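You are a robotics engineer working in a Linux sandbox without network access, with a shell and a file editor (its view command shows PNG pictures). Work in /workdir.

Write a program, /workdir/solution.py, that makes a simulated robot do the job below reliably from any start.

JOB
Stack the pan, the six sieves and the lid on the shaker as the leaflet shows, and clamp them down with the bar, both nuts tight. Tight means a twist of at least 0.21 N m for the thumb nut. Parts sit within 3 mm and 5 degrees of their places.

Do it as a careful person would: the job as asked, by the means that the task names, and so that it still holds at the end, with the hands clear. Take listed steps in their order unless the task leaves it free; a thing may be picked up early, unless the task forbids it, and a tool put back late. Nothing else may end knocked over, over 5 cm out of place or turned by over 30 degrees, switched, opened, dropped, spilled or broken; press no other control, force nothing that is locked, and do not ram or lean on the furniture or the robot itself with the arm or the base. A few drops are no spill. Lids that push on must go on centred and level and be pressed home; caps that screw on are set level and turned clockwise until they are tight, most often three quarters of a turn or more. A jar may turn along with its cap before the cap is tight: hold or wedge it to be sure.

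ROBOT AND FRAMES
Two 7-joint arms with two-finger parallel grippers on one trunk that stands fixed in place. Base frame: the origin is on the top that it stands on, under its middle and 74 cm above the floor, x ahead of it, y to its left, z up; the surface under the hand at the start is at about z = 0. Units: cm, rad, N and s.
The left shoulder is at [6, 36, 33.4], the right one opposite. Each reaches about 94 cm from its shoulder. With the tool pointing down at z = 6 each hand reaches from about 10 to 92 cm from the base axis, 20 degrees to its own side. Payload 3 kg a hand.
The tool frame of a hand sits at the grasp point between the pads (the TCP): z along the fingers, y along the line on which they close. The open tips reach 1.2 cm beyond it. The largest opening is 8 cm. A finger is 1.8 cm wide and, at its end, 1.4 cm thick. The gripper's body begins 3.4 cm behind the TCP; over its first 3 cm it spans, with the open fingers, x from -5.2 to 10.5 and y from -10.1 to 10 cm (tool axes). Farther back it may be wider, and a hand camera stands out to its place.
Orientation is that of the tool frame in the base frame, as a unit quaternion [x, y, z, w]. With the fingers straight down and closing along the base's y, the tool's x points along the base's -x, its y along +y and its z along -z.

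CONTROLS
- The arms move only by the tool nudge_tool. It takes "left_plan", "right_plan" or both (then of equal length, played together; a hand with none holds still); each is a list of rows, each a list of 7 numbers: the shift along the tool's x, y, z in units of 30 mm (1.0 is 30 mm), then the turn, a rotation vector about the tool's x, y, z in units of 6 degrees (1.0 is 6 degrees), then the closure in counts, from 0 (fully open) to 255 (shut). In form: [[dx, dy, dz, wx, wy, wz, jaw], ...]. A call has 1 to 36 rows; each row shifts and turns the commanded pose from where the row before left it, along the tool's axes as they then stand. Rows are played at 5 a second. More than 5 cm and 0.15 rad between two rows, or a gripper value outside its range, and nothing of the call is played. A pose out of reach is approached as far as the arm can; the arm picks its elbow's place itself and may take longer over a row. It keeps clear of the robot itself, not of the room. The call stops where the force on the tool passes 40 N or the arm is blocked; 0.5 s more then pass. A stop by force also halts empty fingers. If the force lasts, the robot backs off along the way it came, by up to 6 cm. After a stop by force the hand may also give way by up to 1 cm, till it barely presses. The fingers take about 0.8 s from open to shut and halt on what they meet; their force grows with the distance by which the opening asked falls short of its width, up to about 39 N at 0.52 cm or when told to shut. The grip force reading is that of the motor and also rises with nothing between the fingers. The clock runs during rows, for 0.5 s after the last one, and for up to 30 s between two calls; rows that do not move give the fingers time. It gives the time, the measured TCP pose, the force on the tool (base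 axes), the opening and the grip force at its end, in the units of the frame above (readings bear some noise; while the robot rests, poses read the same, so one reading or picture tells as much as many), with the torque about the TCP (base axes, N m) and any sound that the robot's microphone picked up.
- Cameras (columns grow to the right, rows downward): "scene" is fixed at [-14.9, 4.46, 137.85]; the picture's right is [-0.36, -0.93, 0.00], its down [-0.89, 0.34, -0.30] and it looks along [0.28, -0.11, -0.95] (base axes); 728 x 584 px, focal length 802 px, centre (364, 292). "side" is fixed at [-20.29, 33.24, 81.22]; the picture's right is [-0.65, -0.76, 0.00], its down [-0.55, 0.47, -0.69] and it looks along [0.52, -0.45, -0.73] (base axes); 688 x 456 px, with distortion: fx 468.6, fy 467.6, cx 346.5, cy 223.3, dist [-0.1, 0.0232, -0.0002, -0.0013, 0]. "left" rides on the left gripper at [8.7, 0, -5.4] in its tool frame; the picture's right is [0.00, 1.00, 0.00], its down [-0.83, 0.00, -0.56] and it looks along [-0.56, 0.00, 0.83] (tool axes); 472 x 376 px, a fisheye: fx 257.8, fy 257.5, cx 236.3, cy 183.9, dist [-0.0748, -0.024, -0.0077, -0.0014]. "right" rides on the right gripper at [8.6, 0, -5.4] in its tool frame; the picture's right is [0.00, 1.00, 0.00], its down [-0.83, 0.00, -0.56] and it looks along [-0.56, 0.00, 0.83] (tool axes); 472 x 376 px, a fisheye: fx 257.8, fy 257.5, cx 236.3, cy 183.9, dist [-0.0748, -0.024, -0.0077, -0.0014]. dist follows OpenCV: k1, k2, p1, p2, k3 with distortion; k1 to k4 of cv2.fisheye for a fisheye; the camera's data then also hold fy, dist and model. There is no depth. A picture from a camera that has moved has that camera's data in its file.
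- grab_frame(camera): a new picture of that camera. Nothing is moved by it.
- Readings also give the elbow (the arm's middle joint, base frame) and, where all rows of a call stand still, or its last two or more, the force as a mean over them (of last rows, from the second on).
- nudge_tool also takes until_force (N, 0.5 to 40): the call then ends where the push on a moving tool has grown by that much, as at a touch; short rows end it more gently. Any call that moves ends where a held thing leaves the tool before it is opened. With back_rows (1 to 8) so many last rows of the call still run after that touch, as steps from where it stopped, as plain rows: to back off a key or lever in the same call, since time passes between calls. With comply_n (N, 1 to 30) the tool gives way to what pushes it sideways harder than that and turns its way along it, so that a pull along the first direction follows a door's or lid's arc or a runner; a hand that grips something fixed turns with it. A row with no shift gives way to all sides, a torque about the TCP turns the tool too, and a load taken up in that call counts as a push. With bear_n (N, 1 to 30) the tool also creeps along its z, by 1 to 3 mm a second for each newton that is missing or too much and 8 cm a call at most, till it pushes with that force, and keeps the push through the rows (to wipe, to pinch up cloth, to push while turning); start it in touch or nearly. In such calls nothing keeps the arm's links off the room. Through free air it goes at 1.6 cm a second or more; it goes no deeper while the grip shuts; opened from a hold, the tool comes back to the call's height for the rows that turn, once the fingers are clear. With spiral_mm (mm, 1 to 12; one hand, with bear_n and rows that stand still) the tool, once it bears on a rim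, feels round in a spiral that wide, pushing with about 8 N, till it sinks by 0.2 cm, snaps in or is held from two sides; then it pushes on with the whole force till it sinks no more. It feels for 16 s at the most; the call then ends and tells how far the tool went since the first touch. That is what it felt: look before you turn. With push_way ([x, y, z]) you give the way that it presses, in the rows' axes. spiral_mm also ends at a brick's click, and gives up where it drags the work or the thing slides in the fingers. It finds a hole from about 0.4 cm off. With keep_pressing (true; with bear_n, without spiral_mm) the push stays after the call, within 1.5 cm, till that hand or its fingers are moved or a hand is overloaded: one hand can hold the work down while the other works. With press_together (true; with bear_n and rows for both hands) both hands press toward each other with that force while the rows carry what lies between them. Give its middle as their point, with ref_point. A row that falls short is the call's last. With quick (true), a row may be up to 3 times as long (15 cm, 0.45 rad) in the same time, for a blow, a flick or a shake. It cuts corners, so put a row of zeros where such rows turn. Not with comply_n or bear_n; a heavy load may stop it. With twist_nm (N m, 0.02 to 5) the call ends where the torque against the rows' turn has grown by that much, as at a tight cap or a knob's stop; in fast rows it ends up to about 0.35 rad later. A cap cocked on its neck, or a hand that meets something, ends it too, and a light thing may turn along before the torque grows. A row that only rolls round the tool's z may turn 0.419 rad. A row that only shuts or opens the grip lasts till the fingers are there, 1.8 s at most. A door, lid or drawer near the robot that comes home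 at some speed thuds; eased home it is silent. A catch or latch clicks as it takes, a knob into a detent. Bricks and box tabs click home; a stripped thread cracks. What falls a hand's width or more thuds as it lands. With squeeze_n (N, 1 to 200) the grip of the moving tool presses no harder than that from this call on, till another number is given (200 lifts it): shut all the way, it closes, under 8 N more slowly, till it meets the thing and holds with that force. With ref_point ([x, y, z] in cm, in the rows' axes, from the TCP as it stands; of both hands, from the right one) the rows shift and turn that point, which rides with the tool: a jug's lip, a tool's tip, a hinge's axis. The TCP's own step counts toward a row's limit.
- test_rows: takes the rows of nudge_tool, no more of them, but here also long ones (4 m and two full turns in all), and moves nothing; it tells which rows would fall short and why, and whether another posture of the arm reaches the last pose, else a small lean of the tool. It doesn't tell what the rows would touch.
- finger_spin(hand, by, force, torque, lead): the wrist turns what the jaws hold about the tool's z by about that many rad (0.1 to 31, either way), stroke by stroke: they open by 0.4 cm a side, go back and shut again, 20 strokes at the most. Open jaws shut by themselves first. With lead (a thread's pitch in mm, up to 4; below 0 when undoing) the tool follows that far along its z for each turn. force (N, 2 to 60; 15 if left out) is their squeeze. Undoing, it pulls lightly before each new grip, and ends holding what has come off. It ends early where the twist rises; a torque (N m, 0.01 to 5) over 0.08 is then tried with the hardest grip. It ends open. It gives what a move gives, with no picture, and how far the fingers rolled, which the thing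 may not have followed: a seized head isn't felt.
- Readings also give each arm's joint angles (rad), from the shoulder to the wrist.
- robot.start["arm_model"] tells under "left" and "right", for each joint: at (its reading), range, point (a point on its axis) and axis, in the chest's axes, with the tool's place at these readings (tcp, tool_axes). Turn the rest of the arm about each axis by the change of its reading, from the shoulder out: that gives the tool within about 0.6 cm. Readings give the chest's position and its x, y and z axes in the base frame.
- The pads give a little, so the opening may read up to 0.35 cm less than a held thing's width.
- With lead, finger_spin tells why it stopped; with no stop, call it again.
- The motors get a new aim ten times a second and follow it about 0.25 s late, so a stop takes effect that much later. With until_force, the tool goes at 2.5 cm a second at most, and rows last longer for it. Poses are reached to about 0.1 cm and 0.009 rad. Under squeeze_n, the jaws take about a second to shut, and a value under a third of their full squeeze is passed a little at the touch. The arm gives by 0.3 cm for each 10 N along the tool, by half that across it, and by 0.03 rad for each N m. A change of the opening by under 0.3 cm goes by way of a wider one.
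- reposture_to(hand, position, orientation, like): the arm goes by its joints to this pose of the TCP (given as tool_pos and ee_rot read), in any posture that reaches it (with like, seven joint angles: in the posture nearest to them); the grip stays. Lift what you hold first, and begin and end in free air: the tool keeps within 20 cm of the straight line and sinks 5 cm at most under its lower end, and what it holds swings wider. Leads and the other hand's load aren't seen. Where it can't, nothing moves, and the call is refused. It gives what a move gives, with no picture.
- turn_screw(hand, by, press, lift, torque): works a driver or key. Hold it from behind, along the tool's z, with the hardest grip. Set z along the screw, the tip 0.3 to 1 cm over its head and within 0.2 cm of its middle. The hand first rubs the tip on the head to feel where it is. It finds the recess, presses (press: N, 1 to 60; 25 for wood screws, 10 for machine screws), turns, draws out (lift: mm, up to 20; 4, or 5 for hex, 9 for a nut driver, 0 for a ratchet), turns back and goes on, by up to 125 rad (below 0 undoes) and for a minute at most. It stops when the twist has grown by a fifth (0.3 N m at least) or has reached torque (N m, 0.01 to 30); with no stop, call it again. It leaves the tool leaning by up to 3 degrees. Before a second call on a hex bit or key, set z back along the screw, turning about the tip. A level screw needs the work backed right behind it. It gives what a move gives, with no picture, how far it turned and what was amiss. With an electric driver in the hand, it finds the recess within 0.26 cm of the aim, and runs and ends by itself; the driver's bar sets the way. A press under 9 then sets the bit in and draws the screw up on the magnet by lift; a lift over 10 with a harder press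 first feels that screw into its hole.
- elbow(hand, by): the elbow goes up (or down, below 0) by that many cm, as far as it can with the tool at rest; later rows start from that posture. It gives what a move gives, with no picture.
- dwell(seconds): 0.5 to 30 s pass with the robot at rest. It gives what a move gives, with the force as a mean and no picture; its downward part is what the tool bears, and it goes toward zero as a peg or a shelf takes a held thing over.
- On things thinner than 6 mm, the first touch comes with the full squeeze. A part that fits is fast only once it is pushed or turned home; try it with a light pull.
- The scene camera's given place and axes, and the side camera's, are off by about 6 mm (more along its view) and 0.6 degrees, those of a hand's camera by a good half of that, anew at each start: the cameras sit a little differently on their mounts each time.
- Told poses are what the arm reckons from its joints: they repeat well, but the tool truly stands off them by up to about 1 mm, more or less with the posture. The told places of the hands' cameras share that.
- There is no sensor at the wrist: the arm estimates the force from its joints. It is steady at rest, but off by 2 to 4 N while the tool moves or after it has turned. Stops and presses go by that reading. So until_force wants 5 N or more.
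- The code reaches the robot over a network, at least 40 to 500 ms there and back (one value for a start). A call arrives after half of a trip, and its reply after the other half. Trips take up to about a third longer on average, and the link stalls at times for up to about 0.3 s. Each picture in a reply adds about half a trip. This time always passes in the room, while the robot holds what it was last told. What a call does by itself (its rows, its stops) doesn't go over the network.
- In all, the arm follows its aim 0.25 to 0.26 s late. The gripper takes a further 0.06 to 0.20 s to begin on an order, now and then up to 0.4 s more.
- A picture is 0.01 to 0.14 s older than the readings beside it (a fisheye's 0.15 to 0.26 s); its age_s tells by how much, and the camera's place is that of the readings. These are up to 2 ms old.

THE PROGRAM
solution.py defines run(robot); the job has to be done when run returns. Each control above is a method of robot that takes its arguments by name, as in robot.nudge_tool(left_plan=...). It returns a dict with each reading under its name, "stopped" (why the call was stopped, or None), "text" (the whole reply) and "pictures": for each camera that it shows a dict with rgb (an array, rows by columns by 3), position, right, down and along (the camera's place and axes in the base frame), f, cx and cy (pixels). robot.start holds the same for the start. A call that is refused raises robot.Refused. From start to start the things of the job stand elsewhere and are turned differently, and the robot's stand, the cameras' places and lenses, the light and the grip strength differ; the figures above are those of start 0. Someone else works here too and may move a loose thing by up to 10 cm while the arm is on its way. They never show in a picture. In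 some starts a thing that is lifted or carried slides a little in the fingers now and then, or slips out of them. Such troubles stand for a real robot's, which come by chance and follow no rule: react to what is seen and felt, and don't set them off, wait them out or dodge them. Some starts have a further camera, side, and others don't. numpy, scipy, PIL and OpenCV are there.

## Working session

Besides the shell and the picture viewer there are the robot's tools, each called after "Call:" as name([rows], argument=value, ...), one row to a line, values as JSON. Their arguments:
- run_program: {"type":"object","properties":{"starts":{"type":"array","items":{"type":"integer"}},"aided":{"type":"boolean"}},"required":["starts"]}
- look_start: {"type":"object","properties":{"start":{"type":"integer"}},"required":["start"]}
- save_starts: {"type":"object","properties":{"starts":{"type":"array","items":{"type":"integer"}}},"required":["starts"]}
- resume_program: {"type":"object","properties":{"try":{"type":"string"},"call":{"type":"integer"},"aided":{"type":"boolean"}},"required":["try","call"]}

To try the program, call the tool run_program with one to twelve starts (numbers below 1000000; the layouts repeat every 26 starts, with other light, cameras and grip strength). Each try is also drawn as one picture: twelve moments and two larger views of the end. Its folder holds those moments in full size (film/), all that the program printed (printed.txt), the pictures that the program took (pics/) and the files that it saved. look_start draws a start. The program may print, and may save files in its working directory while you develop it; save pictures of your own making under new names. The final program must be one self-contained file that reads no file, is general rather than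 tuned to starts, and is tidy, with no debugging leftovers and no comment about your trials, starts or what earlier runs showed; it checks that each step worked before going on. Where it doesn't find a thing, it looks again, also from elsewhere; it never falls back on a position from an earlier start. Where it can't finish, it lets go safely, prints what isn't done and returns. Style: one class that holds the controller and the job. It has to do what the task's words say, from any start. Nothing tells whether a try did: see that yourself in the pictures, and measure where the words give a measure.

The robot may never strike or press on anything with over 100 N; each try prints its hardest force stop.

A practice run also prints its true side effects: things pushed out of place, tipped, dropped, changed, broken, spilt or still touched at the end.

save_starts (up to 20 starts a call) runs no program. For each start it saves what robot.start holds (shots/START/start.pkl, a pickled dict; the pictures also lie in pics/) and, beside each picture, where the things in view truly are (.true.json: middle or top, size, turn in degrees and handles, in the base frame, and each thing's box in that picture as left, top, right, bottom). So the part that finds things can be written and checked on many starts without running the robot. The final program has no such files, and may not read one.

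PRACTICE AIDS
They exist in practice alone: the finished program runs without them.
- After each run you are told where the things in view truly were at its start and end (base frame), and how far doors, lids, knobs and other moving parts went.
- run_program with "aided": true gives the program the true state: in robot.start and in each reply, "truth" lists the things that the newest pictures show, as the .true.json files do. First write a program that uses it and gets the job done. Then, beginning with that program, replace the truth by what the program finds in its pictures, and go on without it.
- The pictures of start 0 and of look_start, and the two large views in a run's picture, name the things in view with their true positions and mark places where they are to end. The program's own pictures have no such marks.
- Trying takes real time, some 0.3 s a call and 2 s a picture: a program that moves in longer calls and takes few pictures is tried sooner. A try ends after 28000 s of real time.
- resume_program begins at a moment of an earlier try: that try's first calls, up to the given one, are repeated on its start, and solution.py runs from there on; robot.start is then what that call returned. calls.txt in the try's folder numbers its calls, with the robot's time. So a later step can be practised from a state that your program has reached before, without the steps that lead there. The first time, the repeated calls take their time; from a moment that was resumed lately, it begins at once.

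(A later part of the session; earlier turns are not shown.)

```bash
cd /workdir; cat src/p_job.py
```

```text
    # ------------------------------------------------------------ picking up and setting down

    def examine(self, hand, thing):
        """Measures a thing from close by; tells whether it is there, and what it was taken for."""
        name, view = thing["name"], self.look(hand)
        if not self.knows(thing) or thing["name"] != name:
            return False
        fit = fit_bar(view, thing) if name == "bar" else fit_level(view, thing, 0.6)
        if fit["match"] < 0.3:
            self.forget(thing)
            return False
        thing.update(at=fit["at"], axes=fit["axes"])
        return True

    def grip(self, hand, thing, way):
        """From close above a thing: goes down and shuts the fingers on it; tells whether they hold it properly."""
        point, axes = grip_pose(thing, way)
        self.slide(hand, *back_along(way, point, axes, 3.5))
        if not self.slide(hand, point, axes, step=0.5, until_force=10):
            return False
        self.set_opening(hand, 0, squeeze_n=SQUEEZE)
        if abs(self.width(hand) + 0.1 - SHAPES[thing["shape"]]["width"]) > 0.4:
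            self.set_opening(hand, SHAPES[thing["shape"]]["opening"])
            return False
        tcp, axes = self.pose(hand)
        self.held[hand] = dict(way["load"], at=(thing["at"] - tcp) @ axes * [1, 0, 1], thing=thing)
        return True

    def take(self, thing, way):
        """From the top of a way: looks at the thing, grips it and lifts it; tells whether the hand then holds it."""
        hand, name = way["hand"], thing["name"]
        top = self.aim[hand]
        self.working, self.opening[hand] = hand, SHAPES[thing["shape"]]["opening"]

        def in_reach(back):
            point, axes = grip_pose(thing, way)
            return (self.knows(thing) and thing["name"] == name and np.linalg.norm(point - way["point"]) < 3
                    and np.linalg.norm(turn_between(axes, way["axes"])) < 0.3
                    and self.line_is_free(hand, *back_along(way, point, axes, back), thing))

        if np.linalg.norm(way["back"]) > 10:
            self.look(hand)
        if in_reach(7):
            low = back_along(way, *grip_pose(thing, way), 7)
            if self.slide(hand, *low) and self.examine(hand, thing) and in_reach(0):
                if self.grip(hand, thing, way):
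                    self.forget(thing)
                else:
                    self.failed.append((hand, way["top"]))
                self.slide(hand, *back_along(way, *grip_pose(thing, way), 7), step=2)
            self.slide(hand, *top)
        return self.held[hand] is not None

    def check_load(self, hand, view):
        self.held[hand].update(fit_load(view, self.held[hand], *self.pose(hand)))

    def let_go(self, hand, opening):
        self.held[hand] = None
        self.set_opening(hand, opening)

    def set_aside(self, hand, name=None, offset=0.0):
        """Sets the load down on a free spot of the bench."""
        for _ in range(4):
            load = self.held[hand]
            way = load and self.reach(chain(self.spot_ways(hand, name, offset), self.spot_ways(hand)))
            if not way:
                continue
            self.check_load(hand, self.look(hand))
            point, axes = tool_for(load, way["at"], rot_z(way["yaw"]))
            if distance(way["at"] + 2 * UP, self.obstacles()) < SHAPES[load["shape"]]["radius"] + 1:
                continue
            top = self.aim[hand]
            self.slide(hand, point + 4.5 * UP, axes)
            self.slide(hand, point + 1.2 * UP, step=0.5, until_force=10)
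            self.slide(hand, point - 0.8 * UP, step=0.15, until_force=8)
            if self.held[hand]:
                self.let_go(hand, SHAPES[load["shape"]]["opening"])
                self.things.append(dict(load["thing"], **way["thing"], shifted=True, misses=0))
            self.slide(hand, *top)

    def fetch(self, name, offset):
        """Picks a part up so that it can go on to its seat, shifting it first where needed; returns the hand."""
        for _ in range(12):
            thing = self.find(name)
            way = self.reach(self.pick_ways(thing, name, offset))
            if not way or not self.take(thing, way):
                thing["misses"] = thing.get("misses", 0) + (1 if way else 3)
            elif way["direct"]:
                return way["hand"]
            else:
                self.set_aside(way["hand"], name, offset)
        raise Stuck(f"the {name} could not be picked up")

    # ------------------------------------------------------------ seating

    def aim_at_seat(self, hand, name, offset, view):
        """The seat's place: between the shaker's axis and the middle of what lies below, where that shows."""
        at = self.seat_place(hand, name, offset)
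        if name in ("bar", "nut") or self.held[hand]["lean"]:
            return at
        below = as_shaker(self.shaker_for.get(hand, self.shaker))
        if self.placed:
            below = dict(shape=shape_of(self.placed[-1]), at=self.seat_place(hand, self.placed[-1]), axes=np.eye(3))
        fit = fit_level(view, below, 0.3)
        return at + (fit["match"] > 0.4) * (fit["at"] - at) * [0.6, 0.6, 0]

    def feel_for_seat(self, hand, point, clear):
        """Lowers the load till it touches, and where that is too high, round about; tells whether it sank home."""
        heights = []

        def touch(shift):
            self.slide(hand, point + shift + clear * UP, step=1.0)
            if self.held[hand]:
                self.slide(hand, point + shift - UP, step=0.15, until_force=8)
            return self.pose(hand)[0][2] - point[2]

        for shift in FEELERS:
            heights.append(touch(shift))
            if not self.held[hand]:
                return False
            if heights[-1] < max(0.16, max(heights) - 0.3):
                return True
            clear = max(heights) + 0.6
            self.slide(hand, point + shift + clear * UP)
            if np.ptp(heights) > 0.3:
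                break
        touch(FEELERS[np.argmin(heights) if np.ptp(heights) > 0.3 else 0])
        return False

    def inspect_seat(self, hand, name, at, yaw):
        """From above a seat: the part as it lies there, or None, and how far off it is; up to 1 is good."""
        view = self.picture(hand)
        part = dict(shape=shape_of(name), at=at, axes=rot_z(yaw * (name == "bar")))
        lifts = twist_grid(np.eye(6)[:3], (1.2, 0.15), (1.2, 0.15), (0.6, 0.3)) + [0, 0, 0.6, 0, 0, 0]
        fits = [fit_pose(view, guess, np.diag([0.2, 0.2, 0.15, 0.04, 0.04, 0.02]))
                for guess in (fit_level(view, part, 0.3), search_pose(view, part, lifts))]
        fit = fits[1] if fits[1]["match"] > fits[0]["match"] + 0.05 else fits[0]
        if fit["match"] < 0.3:
            return None, np.inf
        off, tilt = fit["at"] - at, np.arccos(min(fit["axes"][2, 2], 1))
        return fit, max(np.hypot(*off[:2]) / 0.35, off[2] / 0.25, tilt / 0.055)

    def seat(self, hand, name, offset):
        """Takes the load to the shaker and seats it; tells whether it sits right, or else is to be fetched anew."""
        load = self.held[hand]
        way = self.reach(self.seat_ways(hand, name, load, offset))
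        if not way:
            return False
        top, over, clear = self.aim[hand], way["point"] + min(7, way["back"][2]) * UP, CLEAR.get(name, 1.3)
        for attempt in range(4):
            at, sank, fast = self.seat_place(hand, name, offset), False, False
            self.slide(hand, over)
            if self.held[hand]:
                view = self.picture(hand)
                self.check_load(hand, view)
                at = self.aim_at_seat(hand, name, offset, view)
                point, axes = tool_for(self.held[hand], at, rot_z(way["yaw"]))
                self.slide(hand, point + clear * UP, axes)
                sank = self.feel_for_seat(hand, point, clear)
            if name == "nut" and self.held[hand]:
                fast = self.screw_down(hand, NUT_HOME + SHAPES[name]["grip"])
            self.let_go(hand, SHAPES[load["shape"]]["width"] + 1.2)
            self.slide(hand, self.aim[hand][0] * [1, 1, 0] + over * UP, step=1.5)
            self.slide(hand, over, way["axes"])
            part, fault = self.inspect_seat(hand, name, at, way["yaw"])
            seated = fast if name == "nut" else fault < (1.7 if sank else 1.0)
            if seated or part is None:
                self.slide(hand, *top)
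                return seated
            again = dict(way, load=held_as(load["shape"], load["lean"], load["shift"]), roll=0, spin=way["yaw"])
            if attempt == 3 or not self.grip(hand, dict(load["thing"], at=part["at"], axes=np.eye(3)), again):
                break
            self.slide(hand, self.aim[hand][0] + (clear + 0.5) * UP, step=0.3, until_force=15)
            if self.state["stopped"] and self.held[hand]:
                self.let_go(hand, SHAPES[load["shape"]]["width"] + 1.2)
                break
        self.slide(hand, self.aim[hand][0] * [1, 1, 0] + over * UP)
        self.slide(hand, *top)
        raise Stuck(f"the {name} does not sit right on the shaker")

    # ------------------------------------------------------------ the nuts

    def spin(self, hand, by, **options):
        """Spins a nut with the fingers and rolls the open hand back; returns the turn and whether the nut resisted."""
        wrist, axes = self.joints(hand)[6], self.aim[hand][1]
        self.state = self.robot.finger_spin(hand=hand, by=by, force=15, lead=np.sign(by) * NUT_PITCH, **options)
        turn, resisted = abs(self.state["fingers rolled"]), self.stopped_by("torque")
        point, rolled = self.aim[hand] = self.pose(hand)
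        self.let_go(hand, SHAPES["nut"]["opening"])
        self.slide(hand, point, rolled @ rot_z((wrist - self.joints(hand)[6]) * MIRROR[hand][6] / 2))
        self.slide(hand, point, axes)
        return turn, resisted

    def screw_down(self, hand, height):
        """Runs a nut down till the tool is at that height; tells whether it is tight. One that jams is undone."""
        turned = 0.0
        for _ in range(6):
            turn, resisted = self.spin(hand, 20, torque=0.3)
            turned += turn
            if resisted and turned < NUT_RUN:
                self.spin(hand, -turned - 4)
                break
            if resisted and self.wring(hand, height) > TIGHT:
                return True
        return False

    def wring(self, hand, height):
        """Turns a nut with the hardest grip, asking less of each stroke; returns the twist that it withstood."""
        point, axes = np.r_[self.aim[hand][0][:2], height], self.aim[hand][1]
        if not within_limits(follow(hand, self.joints(hand)[None], (0, 0, 0), STROKE * axes[:, 2])).all():
            axes = axes @ rot_z(-STROKE)
        for twist in TWISTS:
            self.slide(hand, point, axes)
            self.set_opening(hand, 0, squeeze_n=200)
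            gripped = abs(self.width(hand) - SHAPES["nut"]["width"]) < 0.4
            rode_over = gripped and self.slide(hand, point, axes @ rot_z(STROKE), turn_step=0.05, twist_nm=twist)
            withstood = self.stopped_by("torque")
            self.set_opening(hand, SHAPES["nut"]["opening"])
            if not rode_over:
                return twist * withstood
        return 0.0

    # ------------------------------------------------------------ the job

    def install(self, name, offset):
        for _ in range(6):
            hand = self.fetch(name, offset)
            if self.seat(hand, name, offset):
                self.placed.append(name)
                return
            self.set_aside(hand, name, offset)
        raise Stuck(f"the {name} could not be brought to its seat")

    def run(self):
        try:
            self.locate_shaker()
            for name, offset in STEPS:
                self.install(name, offset)
            print("The stack is built and clamped.")
        except (Stuck, self.robot.Refused) as trouble:
            print(f"Stopped: {trouble}. Not done: {', '.join(name for name, _ in STEPS[len(self.placed):])}.")
        for hand in HANDS:
            self.set_aside(hand)
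            self.park(hand)


def run(robot):
    SieveStacker(robot).run()
```

```bash
cd /workdir; cat src/c_see.py src/d_fit.py src/e_spot.py
```

```text
# ---------------------------------------------------------------- the cameras

CELL = 0.25
FAINT = 0.04
MOUNT_DOUBT = np.array([0.25, 0.25, 0.4, 0.005, 0.005, 0.005])
ARM_DOUBT = np.array([0.04, 0.04, 0.04, 0.0015, 0.0015, 0.0015])
MAP = np.moveaxis(np.mgrid[-8:72:CELL, -70:106:CELL], 0, 2)


def as_view(picture):
    """A picture as the camera data, colours and edges that the functions below work on."""
    rgb = picture["rgb"].astype(np.float32)
    height, width = rgb.shape[:2]
    red, green, blue = np.moveaxis(rgb, 2, 0)
    view = dict(origin=np.array(picture["position"], float), model=picture.get("model"), dist=picture.get("dist"),
                axes=np.stack([picture["right"], picture["down"], picture["along"]], 1),
                focal=np.array([picture["f"], picture.get("fy", picture["f"])]),
                centre=np.array([picture["cx"], picture["cy"]]), usable=np.zeros((height, width), np.float32), rgb=rgb,
                plain=np.dstack([(red + green + blue) / 3, 1.5 * (blue - red), 1.5 * (green - (red + blue) / 2)]))
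    view["edges"] = edge_tensor(view["plain"])
    view["usable"][2:-2, 2:-2] = 1
    if view["model"] == "fisheye":
        v, u = np.mgrid[:height, :width]
        view["usable"] *= (np.hypot(u - width / 2, v - height / 2) < 0.48 * width) & (v < 0.9 * height)
    return view


def edge_tensor(plain):
    """The products of a picture's slopes along its columns and rows, against the brightness round about."""
    plain = cv2.GaussianBlur(plain, (0, 0), 0.6)
    level = cv2.GaussianBlur(plain[..., 0], (0, 0), 4)[..., None] + 12
    du, dv = np.gradient(plain, axis=1) / level, np.gradient(plain, axis=0) / level
    return np.dstack([(du * du).sum(2), (du * dv).sum(2), (dv * dv).sum(2)])


def remounted(view, mount):
    """The view with its camera shifted and turned on its mount (six numbers, in the camera's axes)."""
    return dict(view, origin=view["origin"] + view["axes"] @ mount[:3], axes=view["axes"] @ rot_vec(mount[3:]))


def project(view, points):
    """Pixels of points (..., 3); those behind the camera or far aside fall outside the picture."""
    local = (points - view["origin"]) @ view["axes"]
    k, aside = view["dist"], np.hypot(local[..., 0], local[..., 1]) + 1e-9
    angle = np.arctan2(aside, local[..., 2])
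    if view["model"] == "fisheye":
        a2 = angle * angle
        flat = local[..., :2] * (angle * (1 + a2 * (k[0] + a2 * (k[1] + a2 * (k[2] + a2 * k[3])))) / aside)[..., None]
    else:
        flat = local[..., :2] / np.maximum(local[..., 2:], 1e-3)
        if k is not None:
            r2 = np.minimum((flat ** 2).sum(-1, keepdims=True), 4)
            flat = (flat * (1 + r2 * (k[0] + r2 * (k[1] + r2 * k[4])) + 2 * (flat @ [k[3], k[2]])[..., None])
                    + r2 * [k[3], k[2]])
    return np.where(angle[..., None] < 1.2, view["centre"] + view["focal"] * flat, -100)


def sample(image, pixels, method=cv2.INTER_LINEAR):
    grid = pixels.astype(np.float32).reshape(len(pixels), -1, 2)
    return cv2.remap(image, grid, None, method).reshape(pixels.shape[:-1] + image.shape[2:])


def in_picture(view, points):
    return sample(view["usable"], project(view, points)) > 0.99


def sight_room(view, point, solids):
    """How much of the bench round a point shows past the solids, as a radius; below zero the point is hidden."""
    share = np.linspace(1, 3 / np.linalg.norm(point - view["origin"]), 80)
    return (distance(view["origin"] + share[:, None] * (point - view["origin"]), solids) / share).min()


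def at_height(xy, z):
    return np.concatenate([xy, np.broadcast_to(z, np.shape(xy)[:-1])[..., None]], -1)


def kernel_grid(reach):
    steps = np.arange(-round(reach / CELL), round(reach / CELL) + 1) * CELL
    return np.meshgrid(steps, steps, indexing="ij")


def mean_over(image, shape):
    """For each cell of a map, the mean of the map over a shape centred there."""
    return cv2.filter2D(image, -1, (shape / shape.sum()).astype(np.float32), borderType=cv2.BORDER_CONSTANT)


def find_ring(view):
    """How well the best dark ring on a colourless plate shows, and its middle."""
    pixels = project(view, at_height(MAP, RING_TOP))
    grey, usable = np.log(sample(view["rgb"], pixels) + 8).mean(2), sample(view["usable"], pixels)
    x, y = kernel_grid(5)
    radius, sector = np.hypot(x, y), np.floor((np.arctan2(y, x) / np.pi + 1) * 4) % 8
    contrast = []
    for k in range(8):
        inside, ring, outside = (mean_over(grey, (sector == k) & (radius > low) & (radius < high))
                                 for low, high in ((1.4, 2.4), (2.8, 3.4), (3.8, 4.6)))
        contrast.append(np.minimum(inside, outside) - ring)
    score = np.sort(contrast, 0)[1:4].mean(0) * (mean_over(usable, radius < 5) > 0.99)
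    best = np.unravel_index(score.argmax(), score.shape)
    return float(score[best]), MAP[best].copy()



# ---------------------------------------------------------------- fitting outlines

# The edges that outline a shape: the radius or the half sides, the height, the part that shows and a shift along x.
NEAR, FAR, ALL = 1, -1, 0
EDGES = {
    "shaker": [(3.44, 5.46, NEAR, 0), (3.44, 5.91, FAR, 0), (2.79, 5.89, NEAR, 0), (2.79, 5.48, FAR, 0),
               ((4.53, 7.54), 5.18, NEAR, 0), ((4.53, 7.54), 5.52, FAR, 0), ((6.95, 8.45), 4.07, FAR, 0)],
    "pan": [(2.8, 2.61, NEAR, 0), (2.82, 0.48, NEAR, 0), (2.94, 2.68, FAR, 0), (2.75, 0.71, FAR, 0)],
    "sieve": [(2.79, 2.43, NEAR, 0), (2.94, 2.13, NEAR, 0), (2.91, 0.75, NEAR, 0), (2.96, 2.44, FAR, 0), (2.75, 0.7, FAR, 0)],
    "lid": [(2.88, 1.02, NEAR, 0), (1.55, 0.94, NEAR, 0), (0.94, 3.02, NEAR, 0),
            (2.91, 0.96, FAR, 0), (1.55, 1.41, FAR, 0), (0.7, 3.18, FAR, 0)],
    "nut": [(1.43, 1.82, NEAR, 0), (1.46, 0.55, NEAR, 0), (1.43, 1.78, FAR, 0), (0.42, 1.79, ALL, 0)],
    "bar": [((7.69, 1.59), 0.0, NEAR, 0), ((7.69, 1.59), 1.14, FAR, 0), (1.0, 1.17, ALL, 0),
            (0.48, 1.16, ALL, STUD_SPAN), (0.48, 1.16, ALL, -STUD_SPAN)],
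}
LEVEL = np.eye(6)[[0, 1, 5]]


def outline(shape, eye):
    """Points on the edges of a shape that show from the eye, and the edges' directions, in the shape's frame."""
    points, tangents = [], []
    for size, height, part, shift in EDGES[shape]:
        if np.ndim(size):
            xs, ys = (np.linspace(0.4 - half, half - 0.4, int(4 * half) + 2) for half in size)
            rows = np.array([(x, s * size[1], 0, s) for s in (1, -1) for x in xs]
                            + [(s * size[0], y, s, 0) for s in (1, -1) for y in ys])
            xy, outward = rows[:, :2], rows[:, 2:]
        else:
            outward = rot_z(np.linspace(0, 2 * np.pi, 8 + int(16 * size), endpoint=False))[:, :2, 0]
            xy = size * outward + [shift, 0]
        shows = part * ((eye[:2] - xy) * outward).sum(1) >= 0
        points.append(at_height(xy[shows], height))
        tangents.append(np.cross(at_height(outward[shows], 0.0), UP))
    return np.concatenate(points), np.concatenate(tangents)


def edge_normals(view, points, tangents):
    pixels = project(view, points)
    along = project(view, points + 0.01 * tangents) - pixels
    return pixels, along[:, ::-1] * [1, -1] / (np.linalg.norm(along, axis=1, keepdims=True) + 1e-9)


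def edge_strength(view, pixels, normals):
    """How strongly the picture changes across, and not along, an edge with these normals."""
    xx, xy, yy = np.moveaxis(sample(view["edges"], pixels, cv2.INTER_CUBIC), -1, 0)
    across = xx * normals[..., 0] ** 2 + 2 * xy * normals[..., 0] * normals[..., 1] + yy * normals[..., 1] ** 2
    return np.maximum(np.sqrt(abs(across)) - np.sqrt(abs(xx + yy - across)), 0) * (sample(view["usable"], pixels) > 0.99)


def match_edges(view, points, tangents, reach):
    """For each point the nearby pixel where an edge runs its way, that edge's normal and the match's weight."""
    pixels, normals = edge_normals(view, points, tangents)
    steps = np.arange(-reach, reach + 0.01, 0.125)
    strength = edge_strength(view, pixels[:, None] + steps[:, None] * normals[:, None], normals[:, None])
    peaks = (strength[:, 1:-1] > strength[:, :-2]) & (strength[:, 1:-1] >= strength[:, 2:])
    strength = strength[:, 1:-1] * peaks
    best = (strength / (1 + (steps[1:-1] / reach) ** 2)).argmax(1)
    found = strength[np.arange(len(best)), best]
    return pixels + steps[1:-1][best, None] * normals, normals, found ** 2 / (found ** 2 + FAINT ** 2)


def moved(thing, twist):
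    """A thing after a shift and a turn about its place, six numbers in base axes."""
    return dict(thing, at=thing["at"] + twist[:3], axes=rot_vec(twist[3:]) @ thing["axes"])


def seen_outline(view, thing):
    return outline(thing["shape"], (view["origin"] - thing["at"]) @ thing["axes"])


def search_pose(view, thing, twists, penalties=0.0):
    """The thing moved by the one of the twists (n, 6) that best lays its outline on edges."""
    points, tangents = (local @ thing["axes"].T for local in seen_outline(view, thing))
    _, normals = edge_normals(view, thing["at"] + points, tangents)
    tried = thing["at"] + twists[:, None, :3] + points @ np.swapaxes(rot_vec(twists[:, 3:]), 1, 2)
    strength = edge_strength(view, project(view, tried), normals)
    return moved(thing, twists[((strength / (strength + FAINT)).mean(1) - penalties).argmax()])


def twist_grid(freedoms, *ranges):
    """Twists that step through the freedoms (rows of six), each over its range: a reach and a step."""
    steps = [np.arange(-round(reach / step), round(reach / step) + 1) * step for reach, step in ranges]
    return np.stack(np.meshgrid(*steps), -1).reshape(-1, len(ranges)) @ freedoms


def fit_pose(view, thing, freedoms, reaches=(2.5, 1.5, 1.5)):
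    """Moves a thing till its outline lies on the edges; each freedom is a twist as large as the doubt about it.

    The thing that is returned also tells the share of its outline that found an edge, and its twist's covariance.
    """
    amounts, steps = np.zeros(len(freedoms)), 1e-3 * np.eye(len(freedoms))
    for reach in reaches:
        now = moved(thing, amounts @ freedoms)
        points, tangents = seen_outline(view, now)
        pixels, normals, weights = match_edges(view, now["at"] + points @ now["axes"].T, tangents @ now["axes"].T, reach)

        def misses(amounts):
            there = moved(thing, amounts @ freedoms)
            return ((project(view, there["at"] + points @ there["axes"].T) - pixels) * normals).sum(1)

        slopes = np.stack([misses(amounts + step) - misses(amounts - step) for step in steps], 1) / 2e-3
        for _ in range(6):
            miss = misses(amounts)
            weighted = slopes.T * weights / (1 + (miss / 0.6) ** 2)
            spread = np.linalg.inv(weighted @ slopes + np.eye(len(amounts)))
            amounts = amounts - spread @ (weighted @ miss + amounts)
    return dict(moved(thing, amounts @ freedoms), doubt=freedoms.T @ spread @ freedoms,
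                match=float((weights / (1 + (misses(amounts) / 0.8) ** 4)).mean()))


def fit_level(view, thing, reach, step=0.1):
    """Fits a thing that stands at a known height, within reach of where it is thought to be."""
    return fit_pose(view, search_pose(view, thing, twist_grid(LEVEL[:2], (reach, step), (reach, step))), 0.3 * LEVEL[:2])


def fit_round(view, shape, centre):
    """Fits a round thing on the bench to a circle that was seen, which may be its edge at any height."""
    sight = centre - view["origin"]
    drift = sight / sight[2]
    freedoms = np.c_[rot_z(np.arctan2(drift[1], drift[0])).T[:2], np.zeros((2, 3))]
    guess = dict(shape=shape, at=(centre + drift * (1.5 - centre[2])) * [1, 1, 0], axes=np.eye(3))
    twists = twist_grid(freedoms, (0.3 + 1.2 * np.hypot(*drift[:2]), 0.12), (0.36, 0.12))
    return fit_pose(view, search_pose(view, guess, twists), 0.3 * LEVEL[:2])


def fit_bar(view, bar):
    """Fits the bar, which may lie on the bench, on its rest or aslant between the two."""
    fits, sight = [], view["origin"] - bar["at"]
    for height, pitch in [(0, 0), (1.4, 0)] + [(7.7 * abs(pitch), pitch) for pitch in (-0.16, -0.1, 0.1, 0.16)]:
        yaw = np.arctan2(bar["axes"][1, 0], bar["axes"][0, 0])
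        guess = dict(bar, at=bar["at"] + sight * (height - bar["at"][2]) / sight[2], axes=rot_z(yaw) @ rot_y(pitch))
        guess = search_pose(view, guess, twist_grid(LEVEL, (0.75, 0.15), (0.75, 0.15), (0.075, 0.015)))
        fits.append(fit_pose(view, guess, np.diag([0.3, 0.3, 0.15, 0.04, 0.04, 0.03])))
    return max(fits, key=lambda fit: fit["match"])


def fit_load(view, load, tcp, axes):
    """The load as it lies in the fingers now: it may have slid, most likely toward their tips, and tipped."""
    expected = dict(shape=load["shape"], at=tcp + axes @ load["at"], axes=axes @ load["axes"])
    shifts, tip = np.c_[axes.T, np.zeros((3, 3))], np.r_[np.cross(axes[:, 1], expected["at"] - tcp), axes[:, 1]]
    amounts = twist_grid(np.eye(3), (0.6, 0.1), (1.0, 0.1), (0.24, 0.03))
    slid = search_pose(view, expected, amounts @ [shifts[0], shifts[2], tip], abs(amounts) @ [0.15, 0.03, 0.15])
    kept, slid = (fit_pose(view, thing, np.r_[0.04 * shifts, [0.01 * tip]], (2, 1.5)) for thing in (expected, slid))
    if slid["match"] < max(kept["match"] + 0.1, 0.35):
        return dict(load, match=kept["match"])
    return dict(load, at=(slid["at"] - tcp) @ axes * [1, 0, 1], axes=axes.T @ slid["axes"], match=slid["match"])


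def as_shaker(place):
    return dict(shape="shaker", at=np.r_[place[:2], 0.0], axes=rot_z(place[2]))


def calibrate(views, place, doubt):
    """From one hand's views of the empty shaker: the shaker's place (x, y, yaw) and how the camera sits on its mount.

    Each view shows the shaker a little off; that twist is put down to the place, the mount and the arm's own error.
    """
    doubts = np.r_[doubt, doubt, doubt / 10, MOUNT_DOUBT]
    values = np.zeros(len(doubts))
    for reach in (1.6, 0.4, 0.0):
        shaker = as_shaker(place + values[:3])
        normal, push, matched = np.diag(doubts ** -2.0), -values / doubts ** 2, 0
        for view in views:
            view = remounted(view, values[3:])
            seen = search_pose(view, shaker, twist_grid(LEVEL[:2], (reach, 0.1), (reach, 0.1)))
            seen = fit_pose(view, seen, np.diag([0.5, 0.5, 0.5, 0.02, 0.02, 0.03]))
            if seen["match"] > 0.35:
                axes = view["axes"].T
                by_mount = np.block([[-axes, 0 * axes], [np.cross(shaker["at"] - view["origin"], axes), -axes]]).T
                slopes = np.c_[LEVEL.T, by_mount]
                weighted = slopes.T @ np.linalg.inv(seen["doubt"] + by_mount * ARM_DOUBT ** 2 @ by_mount.T)
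                normal += weighted @ slopes
                push += weighted @ np.r_[seen["at"] - shaker["at"], turn_between(shaker["axes"], seen["axes"])]
                matched += 1
        values += np.linalg.solve(normal, push)
    return place + values[:3], values[3:], matched


# ---------------------------------------------------------------- spotting things on the bench

# The tints of the sieves' bands, as red against green and blue against green: the direction in degrees, and the strength.
TINTS = dict(zip(SIEVES, ((52, 0.4), (117, 0.32), (-133, 0.45), (-64, 0.7), (-24, 0.8), (-2, 0.8))))
YAWS = np.radians(np.arange(0, 180, 6))


def chroma(colours):
    """Red and blue against green, as shares of the brightness that calm down in the dark."""
    return (colours[..., ::2] - colours[..., 1:2]) / (colours.mean(-1, keepdims=True) + 10)


def tints(view, points):
    """The chroma of the picture at these points, with the bench, which is the bluest thing about, taken for grey."""
    spots = at_height(MAP[::6, ::6].reshape(-1, 2), 0.0)
    spots = spots[in_picture(view, spots)]
    spots = spots[np.argsort(np.linalg.norm(spots - points.reshape(-1, 3).mean(0), axis=1))[:700]]
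    colours = sample(view["rgb"], project(view, spots))
    blueness = chroma(colours) @ [-1, 1]
    bench = np.median(colours[blueness >= np.median(blueness)], 0) + 1
    return chroma(sample(view["rgb"], project(view, points)) * bench.mean() / bench)


def band_vote(view, thing):
    """The name that the wall of a sieve or the pan shows, and a weight up to 1 for how tall and strong it shows."""
    eye = view["origin"] - thing["at"]
    wall = thing["at"] + 2.92 * rot_z(np.arctan2(eye[1], eye[0]) + np.linspace(-0.8, 0.8, 15))[:, :, 0]
    wall = wall + np.multiply.outer([[0.75], [1.15], [1.45], [1.75], [2.13]], UP)
    tall = min(np.linalg.norm(project(view, wall[0, 7]) - project(view, wall[-1, 7])), 10) / 12
    if tall < 0.25 or np.hypot(*eye[:2]) < 6 or not in_picture(view, wall).all():
        return None, 0.0
    red, blue = np.median(tints(view, wall[1:-1]), (0, 1))
    strength = np.hypot(red, blue)
    if strength > 0.2:
        name = max(TINTS, key=lambda name: np.cos(np.arctan2(blue, red) - np.radians(TINTS[name][0])))
        return name, tall * min(strength / TINTS[name][1], 1) ** 2
    return ("pan", tall ** 1.5) if strength < 0.07 else (None, 0.0)


def edge_field(view, height):
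    """For each cell of the map at that height, the doubled direction of the edge there, as long as the edge is clear."""
    pixels = project(view, at_height(MAP, height))
    blur = 0.3 * CELL * view["focal"][0] / max(view["origin"][2], 10)
    yy, xy, xx = np.moveaxis(edge_tensor(sample(cv2.GaussianBlur(view["plain"], (0, 0), blur), pixels)), 2, 0)
    weight = cv2.erode(sample(view["usable"], pixels), None) / (xx + yy + FAINT ** 2)
    return (xx - yy) * weight, 2 * xy * weight


def contour_score(field, size, yaw=0.0):
    """For each cell, how much of a circle (size is its radius) or rectangle (its half sides) round it shows as edges."""
    x, y = kernel_grid(np.max(size) + 1)
    if np.ndim(size):
        along, across = np.moveaxis(abs(np.dstack([x, y]) @ rot_z(yaw)[:2, :2]) - size, 2, 0)
        weight, normal = np.exp(-(np.maximum(along, across) / 0.45) ** 2), yaw + np.pi / 2 * (across > along)
    else:
        weight, normal = np.exp(-((np.hypot(x, y) - size) / 0.25) ** 2), np.arctan2(y, x)
    return sum(cv2.filter2D(part, -1, weight * wave(2 * normal) / weight.sum()) for part, wave in zip(field, (np.cos, np.sin)))


def rest_scores(view):
    """For each yaw and cell, how much of the bar's rest, two blocks and a web, shows brown there."""
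    points = at_height(MAP, 1.0)
    brown = (np.minimum(*np.moveaxis(tints(view, points) * [1, -1], 2, 0)) > 0.23) & in_picture(view, points)
    places = [abs(np.dstack(kernel_grid(5.5)) @ rot_z(yaw)[:2, :2]) for yaw in YAWS]
    shapes = [(place[..., 0] < 4.6) & (place[..., 1] < np.where(place[..., 0] > 3.4, 2.5, 1.0)) for place in places]
    return [mean_over(brown.astype(np.float32), shape) for shape in shapes]


def spot_things(view, shows):
    """The things that a picture shows on the bench; shows tells whether a point of the bench is in sight."""
    low, discs = edge_field(view, 1.2), ("sieve", "pan", "lid")
    scores = [(discs, 2.45, 0.52, [contour_score(edge_field(view, 2.45), 2.85)]),
              (discs, 1.2, 0.54, [contour_score(low, 2.9)]),
              (("tin",), 9.0, 0.75, [contour_score(edge_field(view, 9.0), 3.72)]),
              (("nut",), 1.2, 0.62, [contour_score(low, 1.48)]),
              (("bar",), 1.2, 0.48, [contour_score(low, BAR_HALF[:2], yaw) for yaw in YAWS]),
              (("rest",), 1.0, 0.35, rest_scores(view))]
    found = []
    for shapes, height, enough, by_yaw in scores:
        score = np.max(by_yaw, 0)
        peaks = np.argwhere((score == cv2.dilate(score, np.ones((15, 15)))) & (score > enough))
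        for i, j in sorted(peaks, key=lambda cell: -score[tuple(cell)]):
            at = np.r_[MAP[i, j], 0]
            if not shows(at + 1.5 * UP):
                continue
            thing = dict(shape=shapes[0], at=at, axes=rot_z(YAWS[np.argmax([turned[i, j] for turned in by_yaw])]), match=1.0)
            if shapes[0] == "bar":
                thing = fit_bar(view, thing)
            elif shapes[0] in EDGES:
                thing = max((fit_round(view, shape, at + height * UP) for shape in shapes), key=lambda fit: fit["match"])
            taken = [part for other in found if other["shape"] != "bar" for part in thing_solids(other)]
            if score[i, j] + thing["match"] > enough + 0.6 and distance(thing["at"] + UP, taken) > 0.8:
                found.append(thing)
                if shapes[0] in ("bar", "rest"):
                    break
    return found


def find_leaflet(view, shaker):
    """The middle of the leaflet's foot and its yaw, where paper best meets bench, and the contrast there."""
    up, across = np.array([np.sin(LEAFLET_LEAN), 0, np.cos(LEAFLET_LEAN)]), np.array([0, 1.0, 0])
    pairs = [(y * across + 1.2 * up, y * across - [1.2, 0, 0]) for y in np.linspace(-19, 19, 12)]
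    pairs += [(s * up + side * 19.8 * across, s * up + side * 22.2 * across) for s in np.linspace(2, 16, 6) for side in (1, -1)]
    places = twist_grid(np.eye(3), (8, 0.5), (18, 0.5), (0.14, 0.035)) + [shaker[0] + 21, shaker[1], 0]
    points = at_height(places[:, :2], 0.0)[:, None] + np.reshape(pairs, (-1, 3)) @ np.swapaxes(rot_z(places[:, 2]), 1, 2)
    paper = np.clip(tints(view, points) @ [2.5, -2.5], 0, 1) * (sample(view["plain"], project(view, points))[..., 0] > 50)
    usable = in_picture(view, points)
    contrast = ((paper[:, ::2] - paper[:, 1::2]) * usable[:, ::2] * usable[:, 1::2]).mean(1)
    return places[contrast.argmax()], contrast.max()


def same_thing(known, found):
    apart = np.linalg.norm((known["at"] - found["at"])[:2])
    if {known["shape"], found["shape"]} & {"bar", "rest", "tin"}:
        return known["shape"] == found["shape"] and apart < (3 if found["shape"] == "tin" else np.inf if found["shape"] == "rest" else 4)
    return apart < 2.5


def same_way(axes, old):
    """The axes of a thing whose ends look alike, pointing the way that they did before."""
    return axes if axes[:, 0] @ old[:, 0] > 0 else axes @ rot_z(np.pi)


def name_thing(thing, vote, weight):
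    """A sieve or the pan gets its name once the votes on its wall are clear; a good new look outweighs old ones."""
    thing["name"] = thing["shape"]
    if thing["shape"] in ("sieve", "pan"):
        votes = thing["votes"] = {name: old * (1 - weight) for name, old in thing["votes"].items()}
        votes[vote] = votes.get(vote, 0) + weight
        name = max(votes, key=votes.get)
        thing["name"] = name if 3 * votes[name] - 2 * sum(votes.values()) > 0.25 else None
        thing["shape"] = "pan" if thing["name"] == "pan" else "sieve"
```

```bash
cd /workdir; ls dev runs; cat dev/w.py dev/c4.py dev/logs.py dev/lib.py dev/ev.py dev/show.py dev/p2.py
```

```text
dev:
a1.py
a2.py
a3.py
a4.py
a5.py
a6.py
a7.py
a8.py
a9.py
aid.py
b1.py
ba.py
bands.pkl
c1.py
c2.py
c3.py
c4.py
calib.pkl
cams4.pkl
e.py
e2.py
e3.py
e4.py
ev.py
fit.py
geo.py
kin.py
lib.py
logs.py
p1.py
p2.py
r1.pkl
r2.pkl
rig.py
show.py
sr1.pkl
sr2.pkl
t1.py
t10.py
t2.py
t3.py
t4.py
t5.py
t6.py
t7.py
t8.py
t9.py
u1.py
u2.py
u3.py
u4.py
u5.py
u6.py
v1.py
v2.py
v3.py
v4.py
w.py
w1.py
w2.py
w3.py
w4.py
w5.py
w6.py
x1.py
x2.py
x3.py
y0.py
y1.py
y2.py
y3.py
y4.py
y5.py
z1.py
z2.py
z3.py
z4.py
z5.py

runs:
003_start20
004_start20
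005_start4
006_start4
008_start4
009_start4
010_start4
011_start4
012_start4
013_start4
014_start4
015_start4
016_start4
017_start4
018_start0
018_start15
018_start22
018_start5
019_start0
020_start0
021_start4
022_start1
022_start4
022_start5
023_start1
024_start0
024_start14
024_start15
024_start21
024_start22
024_start25
024_start7
024_start8
025_start22
026_start22
027_start22
028_start22
029_start10
029_start11
029_start12
029_start13
029_start2
029_start3
029_start6
029_start9
030_start10
030_start11
030_start16
030_start17
030_start18
030_start19
030_start20
030_start23
030_start24


# ======== DEV WRAPPER
import pickle, time, traceback, sys
np.set_printoptions(precision=2, suppress=True, linewidth=170)
LOG=[]; MOV=open('moves.txt','w'); KEY=[]
def say(*a): print(*a,file=MOV,flush=True)
def key(*a): say('!!',*a); print(*a)
class Spy:
    def __init__(s,r): s.r=r; s.start=r.start; s.Refused=r.Refused; s.clock=0; s.n=0; s.truth=None
    def __getattr__(s,n):
        def f(**k):
            s.n+=1
            try: o=getattr(s.r,n)(**k)
            except s.Refused as e:
                say(s.n,'REFUSED',n,e,{a:np.round(b,2) if isinstance(b,list) else b for a,b in k.items() if 'plan' not in a}); s.bad=s.__dict__.get('bad',0)+1
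                if s.bad>200: raise SystemExit
                raise
            if n!='grab_frame':
                h=k.get('hand') or ('left' if 'left_plan' in k else 'right')
                t=[l for l in o['text'].split('\n') if not l.startswith(('left_','right_','chest','clock','hardest press','stops so far')) and 'joints allow' not in l and not l.startswith('stopped in')]
                x=f" dq{abs(np.array(o[h+'_joint angles'])-k['like']).max():.2f}" if 'like' in k else ''
                say(s.n,n[:5],h[0],o[h+'_tool_pos'],'w',o[h+'_width'],'F',o[h+'_force'],f"t{o['clock']:.0f} dt{o['clock']-s.clock:.1f}"+x,(o['stopped'] or '')[:90],t or ''); s.clock=o['clock']
                if 'out of reach' in o['text']: key('LIMIT',s.n)
                if o['stopped'] and 'until_force' not in k and 'twist_nm' not in k and n!='finger_spin': key('DROP' if 'left the tool' in o['stopped'] else 'STOP '+o['stopped'][:90],s.n,n[:5],o[h+'_tool_pos'])
                if any(w in o['text'] for w in('thud','crack','click')): key('SOUND',s.n,t)
            else: s.last=o
            return o
        return f
def brief(t): return f"{t.get('name') or '?'}{t['at'][:2].round(1)}"
def plain(d): return d and {k:v for k,v in d.items() if k!='thing'}
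class Dev(SieveStacker):
    def picture(s,c):
        v=super().picture(c); r=s.robot.last; tag=sys._getframe(1).f_code.co_name
        if tag=='look': tag=sys._getframe(2).f_code.co_name
        LOG.append(dict(cam=c,tag=tag,call=s.robot.n,pic=r['pictures'][c],state={k:x for k,x in s.state.items() if k not in('pictures','truth')},truth=r.get('truth'),aim=dict(s.aim),held={h:plain(x) for h,x in s.held.items()},shaker=s.shaker,shaker_for=dict(s.shaker_for),mount=s.mounts[c].copy(),things=[dict(t) for t in s.things],placed=list(s.placed),opening=dict(s.opening)))
        say(s.robot.n,'PIC',len(LOG)-1,c,tag); return v
    def tru(s,name,at):
        T=[t for t in LOG[-1]['truth'] or [] if name in t['name'] and 'rest' not in t['name']]
        if not T: return ''
        t=min(T,key=lambda t:np.linalg.norm(t['centre']-at)); return f"TRUE-fit {(t['centre']-at).round(2)} tilt {t.get('tilt')}"
    def note(s,v):
        a=list(s.things); super().note(v)
        say('   note +',[brief(t) for t in s.things if not any(t is u for u in a)],'-',[brief(t) for t in a if not s.knows(t)])
    def locate_shaker(s):
        o=super().locate_shaker(); say('SHAKER',o,s.shaker_for,s.mounts,[brief(t) for t in s.things]); return o
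    def find(s,n):
        t=super().find(n); say('FIND',n,t and brief(t),t and t.get('votes'),t and t.get('misses')); return t
    def reach(s,w):
        t0=time.process_time(); w=super().reach(w); who=sys._getframe(1).f_code.co_name
        say('REACH',who,w and (w['hand'],w['point'],'lean',w.get('load') and round(np.degrees(w['load']['lean'])),w.get('direct'),w['back'],round(w['cost'],1)),f'cpu {time.process_time()-t0:.1f}')
        if not w and who!='calibrate_hand': key('NOREACH',who,s.robot.n)
        return w
    def examine(s,h,t):
        o=super().examine(h,t); say('EXAMINE',o,brief(t),t['at'],s.tru(t['name'] or 'sieve',t['at']+t['axes'][:,2]*SHAPES[t['shape']]['height']/2)); return o
    def take(s,t,w):
        n=t['name']; o=super().take(t,w); say('TAKE',n,o)
        if not o: print('NOTAKE',n,s.robot.n,end='; '); say('!! NOTAKE',n)
        return o
    def check_load(s,h,v):
        a=dict(s.held[h]); super().check_load(h,v); b=s.held[h]; tp,ta=s.pose(h)
        say('LOAD match',round(b['match'],2),'slid',b['at']-a['at'],np.degrees(turn_between(a['axes'],b['axes'])),s.tru(b['thing']['name'],tp+ta@(b['at']+b['axes'][:,2]*SHAPES[b['shape']]['height']/2)))
        if abs(b['at']-a['at']).max()>0.25: key('SLID',b['thing']['name'],s.robot.n,b['at']-a['at'],np.degrees(turn_between(a['axes'],b['axes'])).round(0))
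    def aim_at_seat(s,h,n,off,v):
        at=super().aim_at_seat(h,n,off,v); say('AIM',n,at,at-s.seat_place(h,n,off)); return at
    def feel_for_seat(s,h,p,c):
        n=s.robot.n; o=super().feel_for_seat(h,p,c); say('TOUCH',o,s.pose(h)[0]-p)
        if s.robot.n>n+2: key('FELT',s.robot.n,(s.robot.n-n)//3+1,o,s.pose(h)[0]-p)
        return o
    def inspect_seat(s,h,n,at,*a):
        p,ok=super().inspect_seat(h,n,at,*a)
        m=p and (p['at']-at,'tilt',round(np.degrees(np.arccos(min(p['axes'][2,2],1))),1),'match',round(p['match'],2))
        say('INSPECT',n,round(ok,2),m,s.tru(n,at+UP*SHAPES[shape_of(n)]['height']/2))
        if ok>1 and n!='nut': key('UNSEATED',n,s.robot.n,m)
        return p,ok
    def set_aside(s,h,*a):
        if s.held[h]: key('ASIDE',s.held[h]['thing']['name'],s.robot.n)
        return super().set_aside(h,*a)
    def wring(s,*a):
        o=super().wring(*a); s.tw=getattr(s,'tw',[])+[round(float(o),2)]; say('WRING',o); return o
    def screw_down(s,*a):
        s.tw=[]; s.sp=[]; o=super().screw_down(*a); key('NUT',o,s.sp,s.tw); return o
    def spin(s,*a,**k):
        o=super().spin(*a,**k); s.sp.append(round(o[0])); return o
def run(robot):
    J=Dev(Spy(robot)); t0=time.process_time()
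    if PREP: PREP(J)
    try: J.run()
    except Exception: key(traceback.format_exc()[-1200:])
    finally:
        key('clock',round(J.state['clock']),'calls',J.robot.n,'pics',len(LOG),'cpu',round(time.process_time()-t0))
        pickle.dump(LOG,open('log.pkl','wb'))
PREP=None
from ev import *
def state(run,k):
    L=load(run); l=L[k]; J,v=rebuild(run,l,L); J.things=[dict(t) for t in l['things']]; J.shaker=l['shaker']; J.shaker_for=l['shaker_for']; J.held={h:None for h in HANDS}
    v0=rebuild(run,L[0],L)[1]; c,ring=find_ring(as_view(L[0]['pic'])); foot,_=find_leaflet(as_view(L[0]['pic']),np.r_[ring,0]); J.set_fixtures(foot+np.r_[J.shaker[:2]-ring,0]); J.foot=foot+np.r_[J.shaker[:2]-ring,0]
    return J,L
if __name__=='__main__':
  for run,k,name,off in (('030_start17',55,'nut',-6.2),('030_start18',63,'bar',0)):
    J,L=state(run,k); print(J.shaker,J.foot,[(t['name'],t['at'],round(np.degrees(np.arctan2(t['axes'][1,0],t['axes'][0,0]))),round(t['blur'],2)) for t in J.things])
    t=[t for t in J.things if t['name']==name][0]
    shape=t['shape']; leans,shifts,rolls=GRIPS[shape if shape in GRIPS else 'disc'][1]
    res=[]
    for lean,shift,spin,roll in product(np.radians(leans),shifts,np.radians((0,180) if shape=='bar' else range(0,360,10)),np.radians(rolls)):
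        g=dict(load=held_as(shape,lean,shift),spin=spin,roll=roll); p,a=grip_pose(t,g); tb=hand_balls(SHAPES[shape]['opening']); b=p+tb[:,:3]@a.T
        S=J.obstacles(t); d=np.array([distance(b,[s])-tb[:,3] for s in S]); i,j=np.unravel_index(d.argmin(),d.shape)
        res.append((d.min().round(2),round(np.degrees(lean)),shift,round(np.degrees(spin)),round(np.degrees(roll)),'solid',S[i][:6].round(1),'ball',tb[j]))
    for r in sorted(res,key=lambda r:-r[0])[:10]: print(*r)
from lib import *
def load(run): return pickle.load(open(f'/workdir/runs/{run}/log.pkl','rb'))
def crop(l,at,half=80,K=3,gamma=.7,draw=None,v=None):
    v=v or as_view(l['pic']); im=cv2.resize(l['pic']['rgb'][:,:,::-1],None,fx=K,fy=K,interpolation=cv2.INTER_CUBIC)
    im=(255*(im/255.)**gamma).astype(np.uint8)
    for P,col in draw or []:
        for u in (project(v,P)+.5)*K-.5: cv2.circle(im,(int(round(u[0])),int(round(u[1]))),0,col,-1)
    u=(project(v,np.array(at,float))*K).astype(int); H=half*K; im=cv2.copyMakeBorder(im,H+400,H+400,H+400,H+400,0)
    return im[u[1]+400:u[1]+400+2*H,u[0]+400:u[0]+400+2*H]
def tr(l,name,near=None):
    T=[t for t in l['truth'] if name in t['name'] and not (name=='bar' and 'rest' in t['name'])]
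    if not T: return None
    near=l['state'][l['cam']+'_tool_pos'] if near is None and l['cam'] in HANDS else near
    return min(T,key=lambda t:np.linalg.norm(np.array(t['centre'])-near)) if near is not None else T[0]
CAL=pickle.load(open('/workdir/dev/calib.pkl','rb'))
def view(run,l):
    v=as_view(l['pic']); return remounted(v,CAL[int(run.split('start')[1])][l['cam']][1]) if l['cam'] in HANDS else v
def thing_of(t):
    n=t['name']; c=np.array(t['centre'],float)
    shape={'catch pan':'pan','sieve lid':'lid','thumb nut':'nut','clamp bar':'bar','bar rest':'rest'}.get(n,'sieve' if n.endswith(' sieve') else None)
    if not shape: return None
    z=c[2]-SHAPES[shape]['height']/2
    return dict(shape=shape,name=n.split()[0] if shape=='sieve' else shape,at=np.r_[c[:2],z if z>.2 else 0],axes=rot_z(np.radians(t['yaw'])) if shape in('bar','rest') else np.eye(3),tilt=t.get('tilt'))
def pts(v,t): return t['at']+seen_outline(v,t)[0]@t['axes'].T
import sys,pickle,time,json,glob
sys.path[:0]=['/workdir']
exec(''.join(open(f).read() for f in sorted(glob.glob('/workdir/src/[a-y]_*.py'))))
from mont import mont
np.set_printoptions(precision=2,suppress=True,linewidth=170)
def start(i): return pickle.load(open(f'/workdir/shots/{i}/start.pkl','rb'))
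def truth(i):
    T=[]
    for j in (i,i+26):
      for f in sorted(glob.glob(f'/workdir/shots/{j}/pics/*.true.json')):
        for t in json.load(open(f))['things']:
            if not any(u['name']==t['name'] and u['centre']==t['centre'] for u in T): T.append(t)
    return T
SHK={0:(31,-8.5),1:(31,1.5),2:(31,-8.5),3:(31,-3.5),4:(31,-3.5),5:(31,-3.5),6:(31,-3.5),7:(31,6.5),8:(31,6.5),9:(31,-3.5),10:(31,6.5),11:(31,-3.5),12:(26,6.5),13:(31,16.5),14:(31,6.5),15:(31,46.5),16:(31,6.5),17:(31,-3.5),18:(31,16.5),19:(31,6.5),20:(31,6.5),21:(31,26.5),22:(26,31.5),23:(31,-3.5),24:(31,-8.5),25:(26,1.5)}
from logs import *
class FR: pass
def true_list(T):
    out=[]
    for t in T:
        u=thing_of(t)
        if u: out.append(u)
        elif 'tin' in t['name']: out.append(dict(shape='tin',name='tin',at=np.r_[t['centre'][:2],0]))
    return out
def rebuild(run,l,L):
    """a stacker in the state of log entry l, and its view"""
    i=int(run.split('start')[1])%26
    r=FR(); r.start=l['state']; r.grab_frame=lambda camera: dict(pictures={camera:l['pic']})
    J=SieveStacker(r); J.shaker=np.r_[SHK[i],0.]; J.held=dict(l['held']); J.placed=list(l.get('placed',[]))
    J.opening=l.get('opening') or {h:J.width(h) for h in HANDS}
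    lf=[t for t in truth(i) if t['name']=='leaflet']
    J.set_fixtures(np.r_[np.array(lf[0]['centre'][:2])-[10.3,0],0] if lf else J.shaker+[20.6,0,0])
    c=l['cam']
    if 'mount' in l: J.mounts[c]=[m for m in L if m['cam']==c][-1]['mount']
    elif c in HANDS: J.mounts[c]=CAL[i][c][1]
    return J,J.picture(c)
from logs import *
run=sys.argv[1]; L=load(run); ks=list(map(int,sys.argv[2:]))
ims=[(255*(L[k]['pic']['rgb'][:,:,::-1]/255.)**.75).astype(np.uint8) for k in ks]
mont(ims,min(3,len(ks)),'/workdir/v/show.png',1.0 if len(ks)>2 else 1.6,[f"{k} {L[k]['cam']} {L[k]['tag']}" for k in ks])

def run(robot):
    J=SieveStacker(robot); np.set_printoptions(precision=2,suppress=True,linewidth=200)
    h=min(HANDS,key=lambda h:J.pose(h)[0][2]); p0,a0=J.pose(h)
    def nut():
        T=robot.grab_frame(camera=h)['truth']
        T=[t for t in T if t['name']=='thumb nut']
        t=min(T,key=lambda t:np.linalg.norm(t['centre']-p0)); return t['yaw']
    J.opening[h]=4.5
    sl=J.slide
    def slide(*a,**k):
        o=sl(*a,**k)
        if k: print(k,J.state['stopped'],J.pose(h)[0],J.joints(h)[6],J.state[h+'_moment'],nut())
        return o
    J.slide=slide
    p=np.r_[p0[:2],23.7]; print(nut(),J.joints(h))
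    for k in range(3): print('WRING',J.wring(h,p,a0))
```

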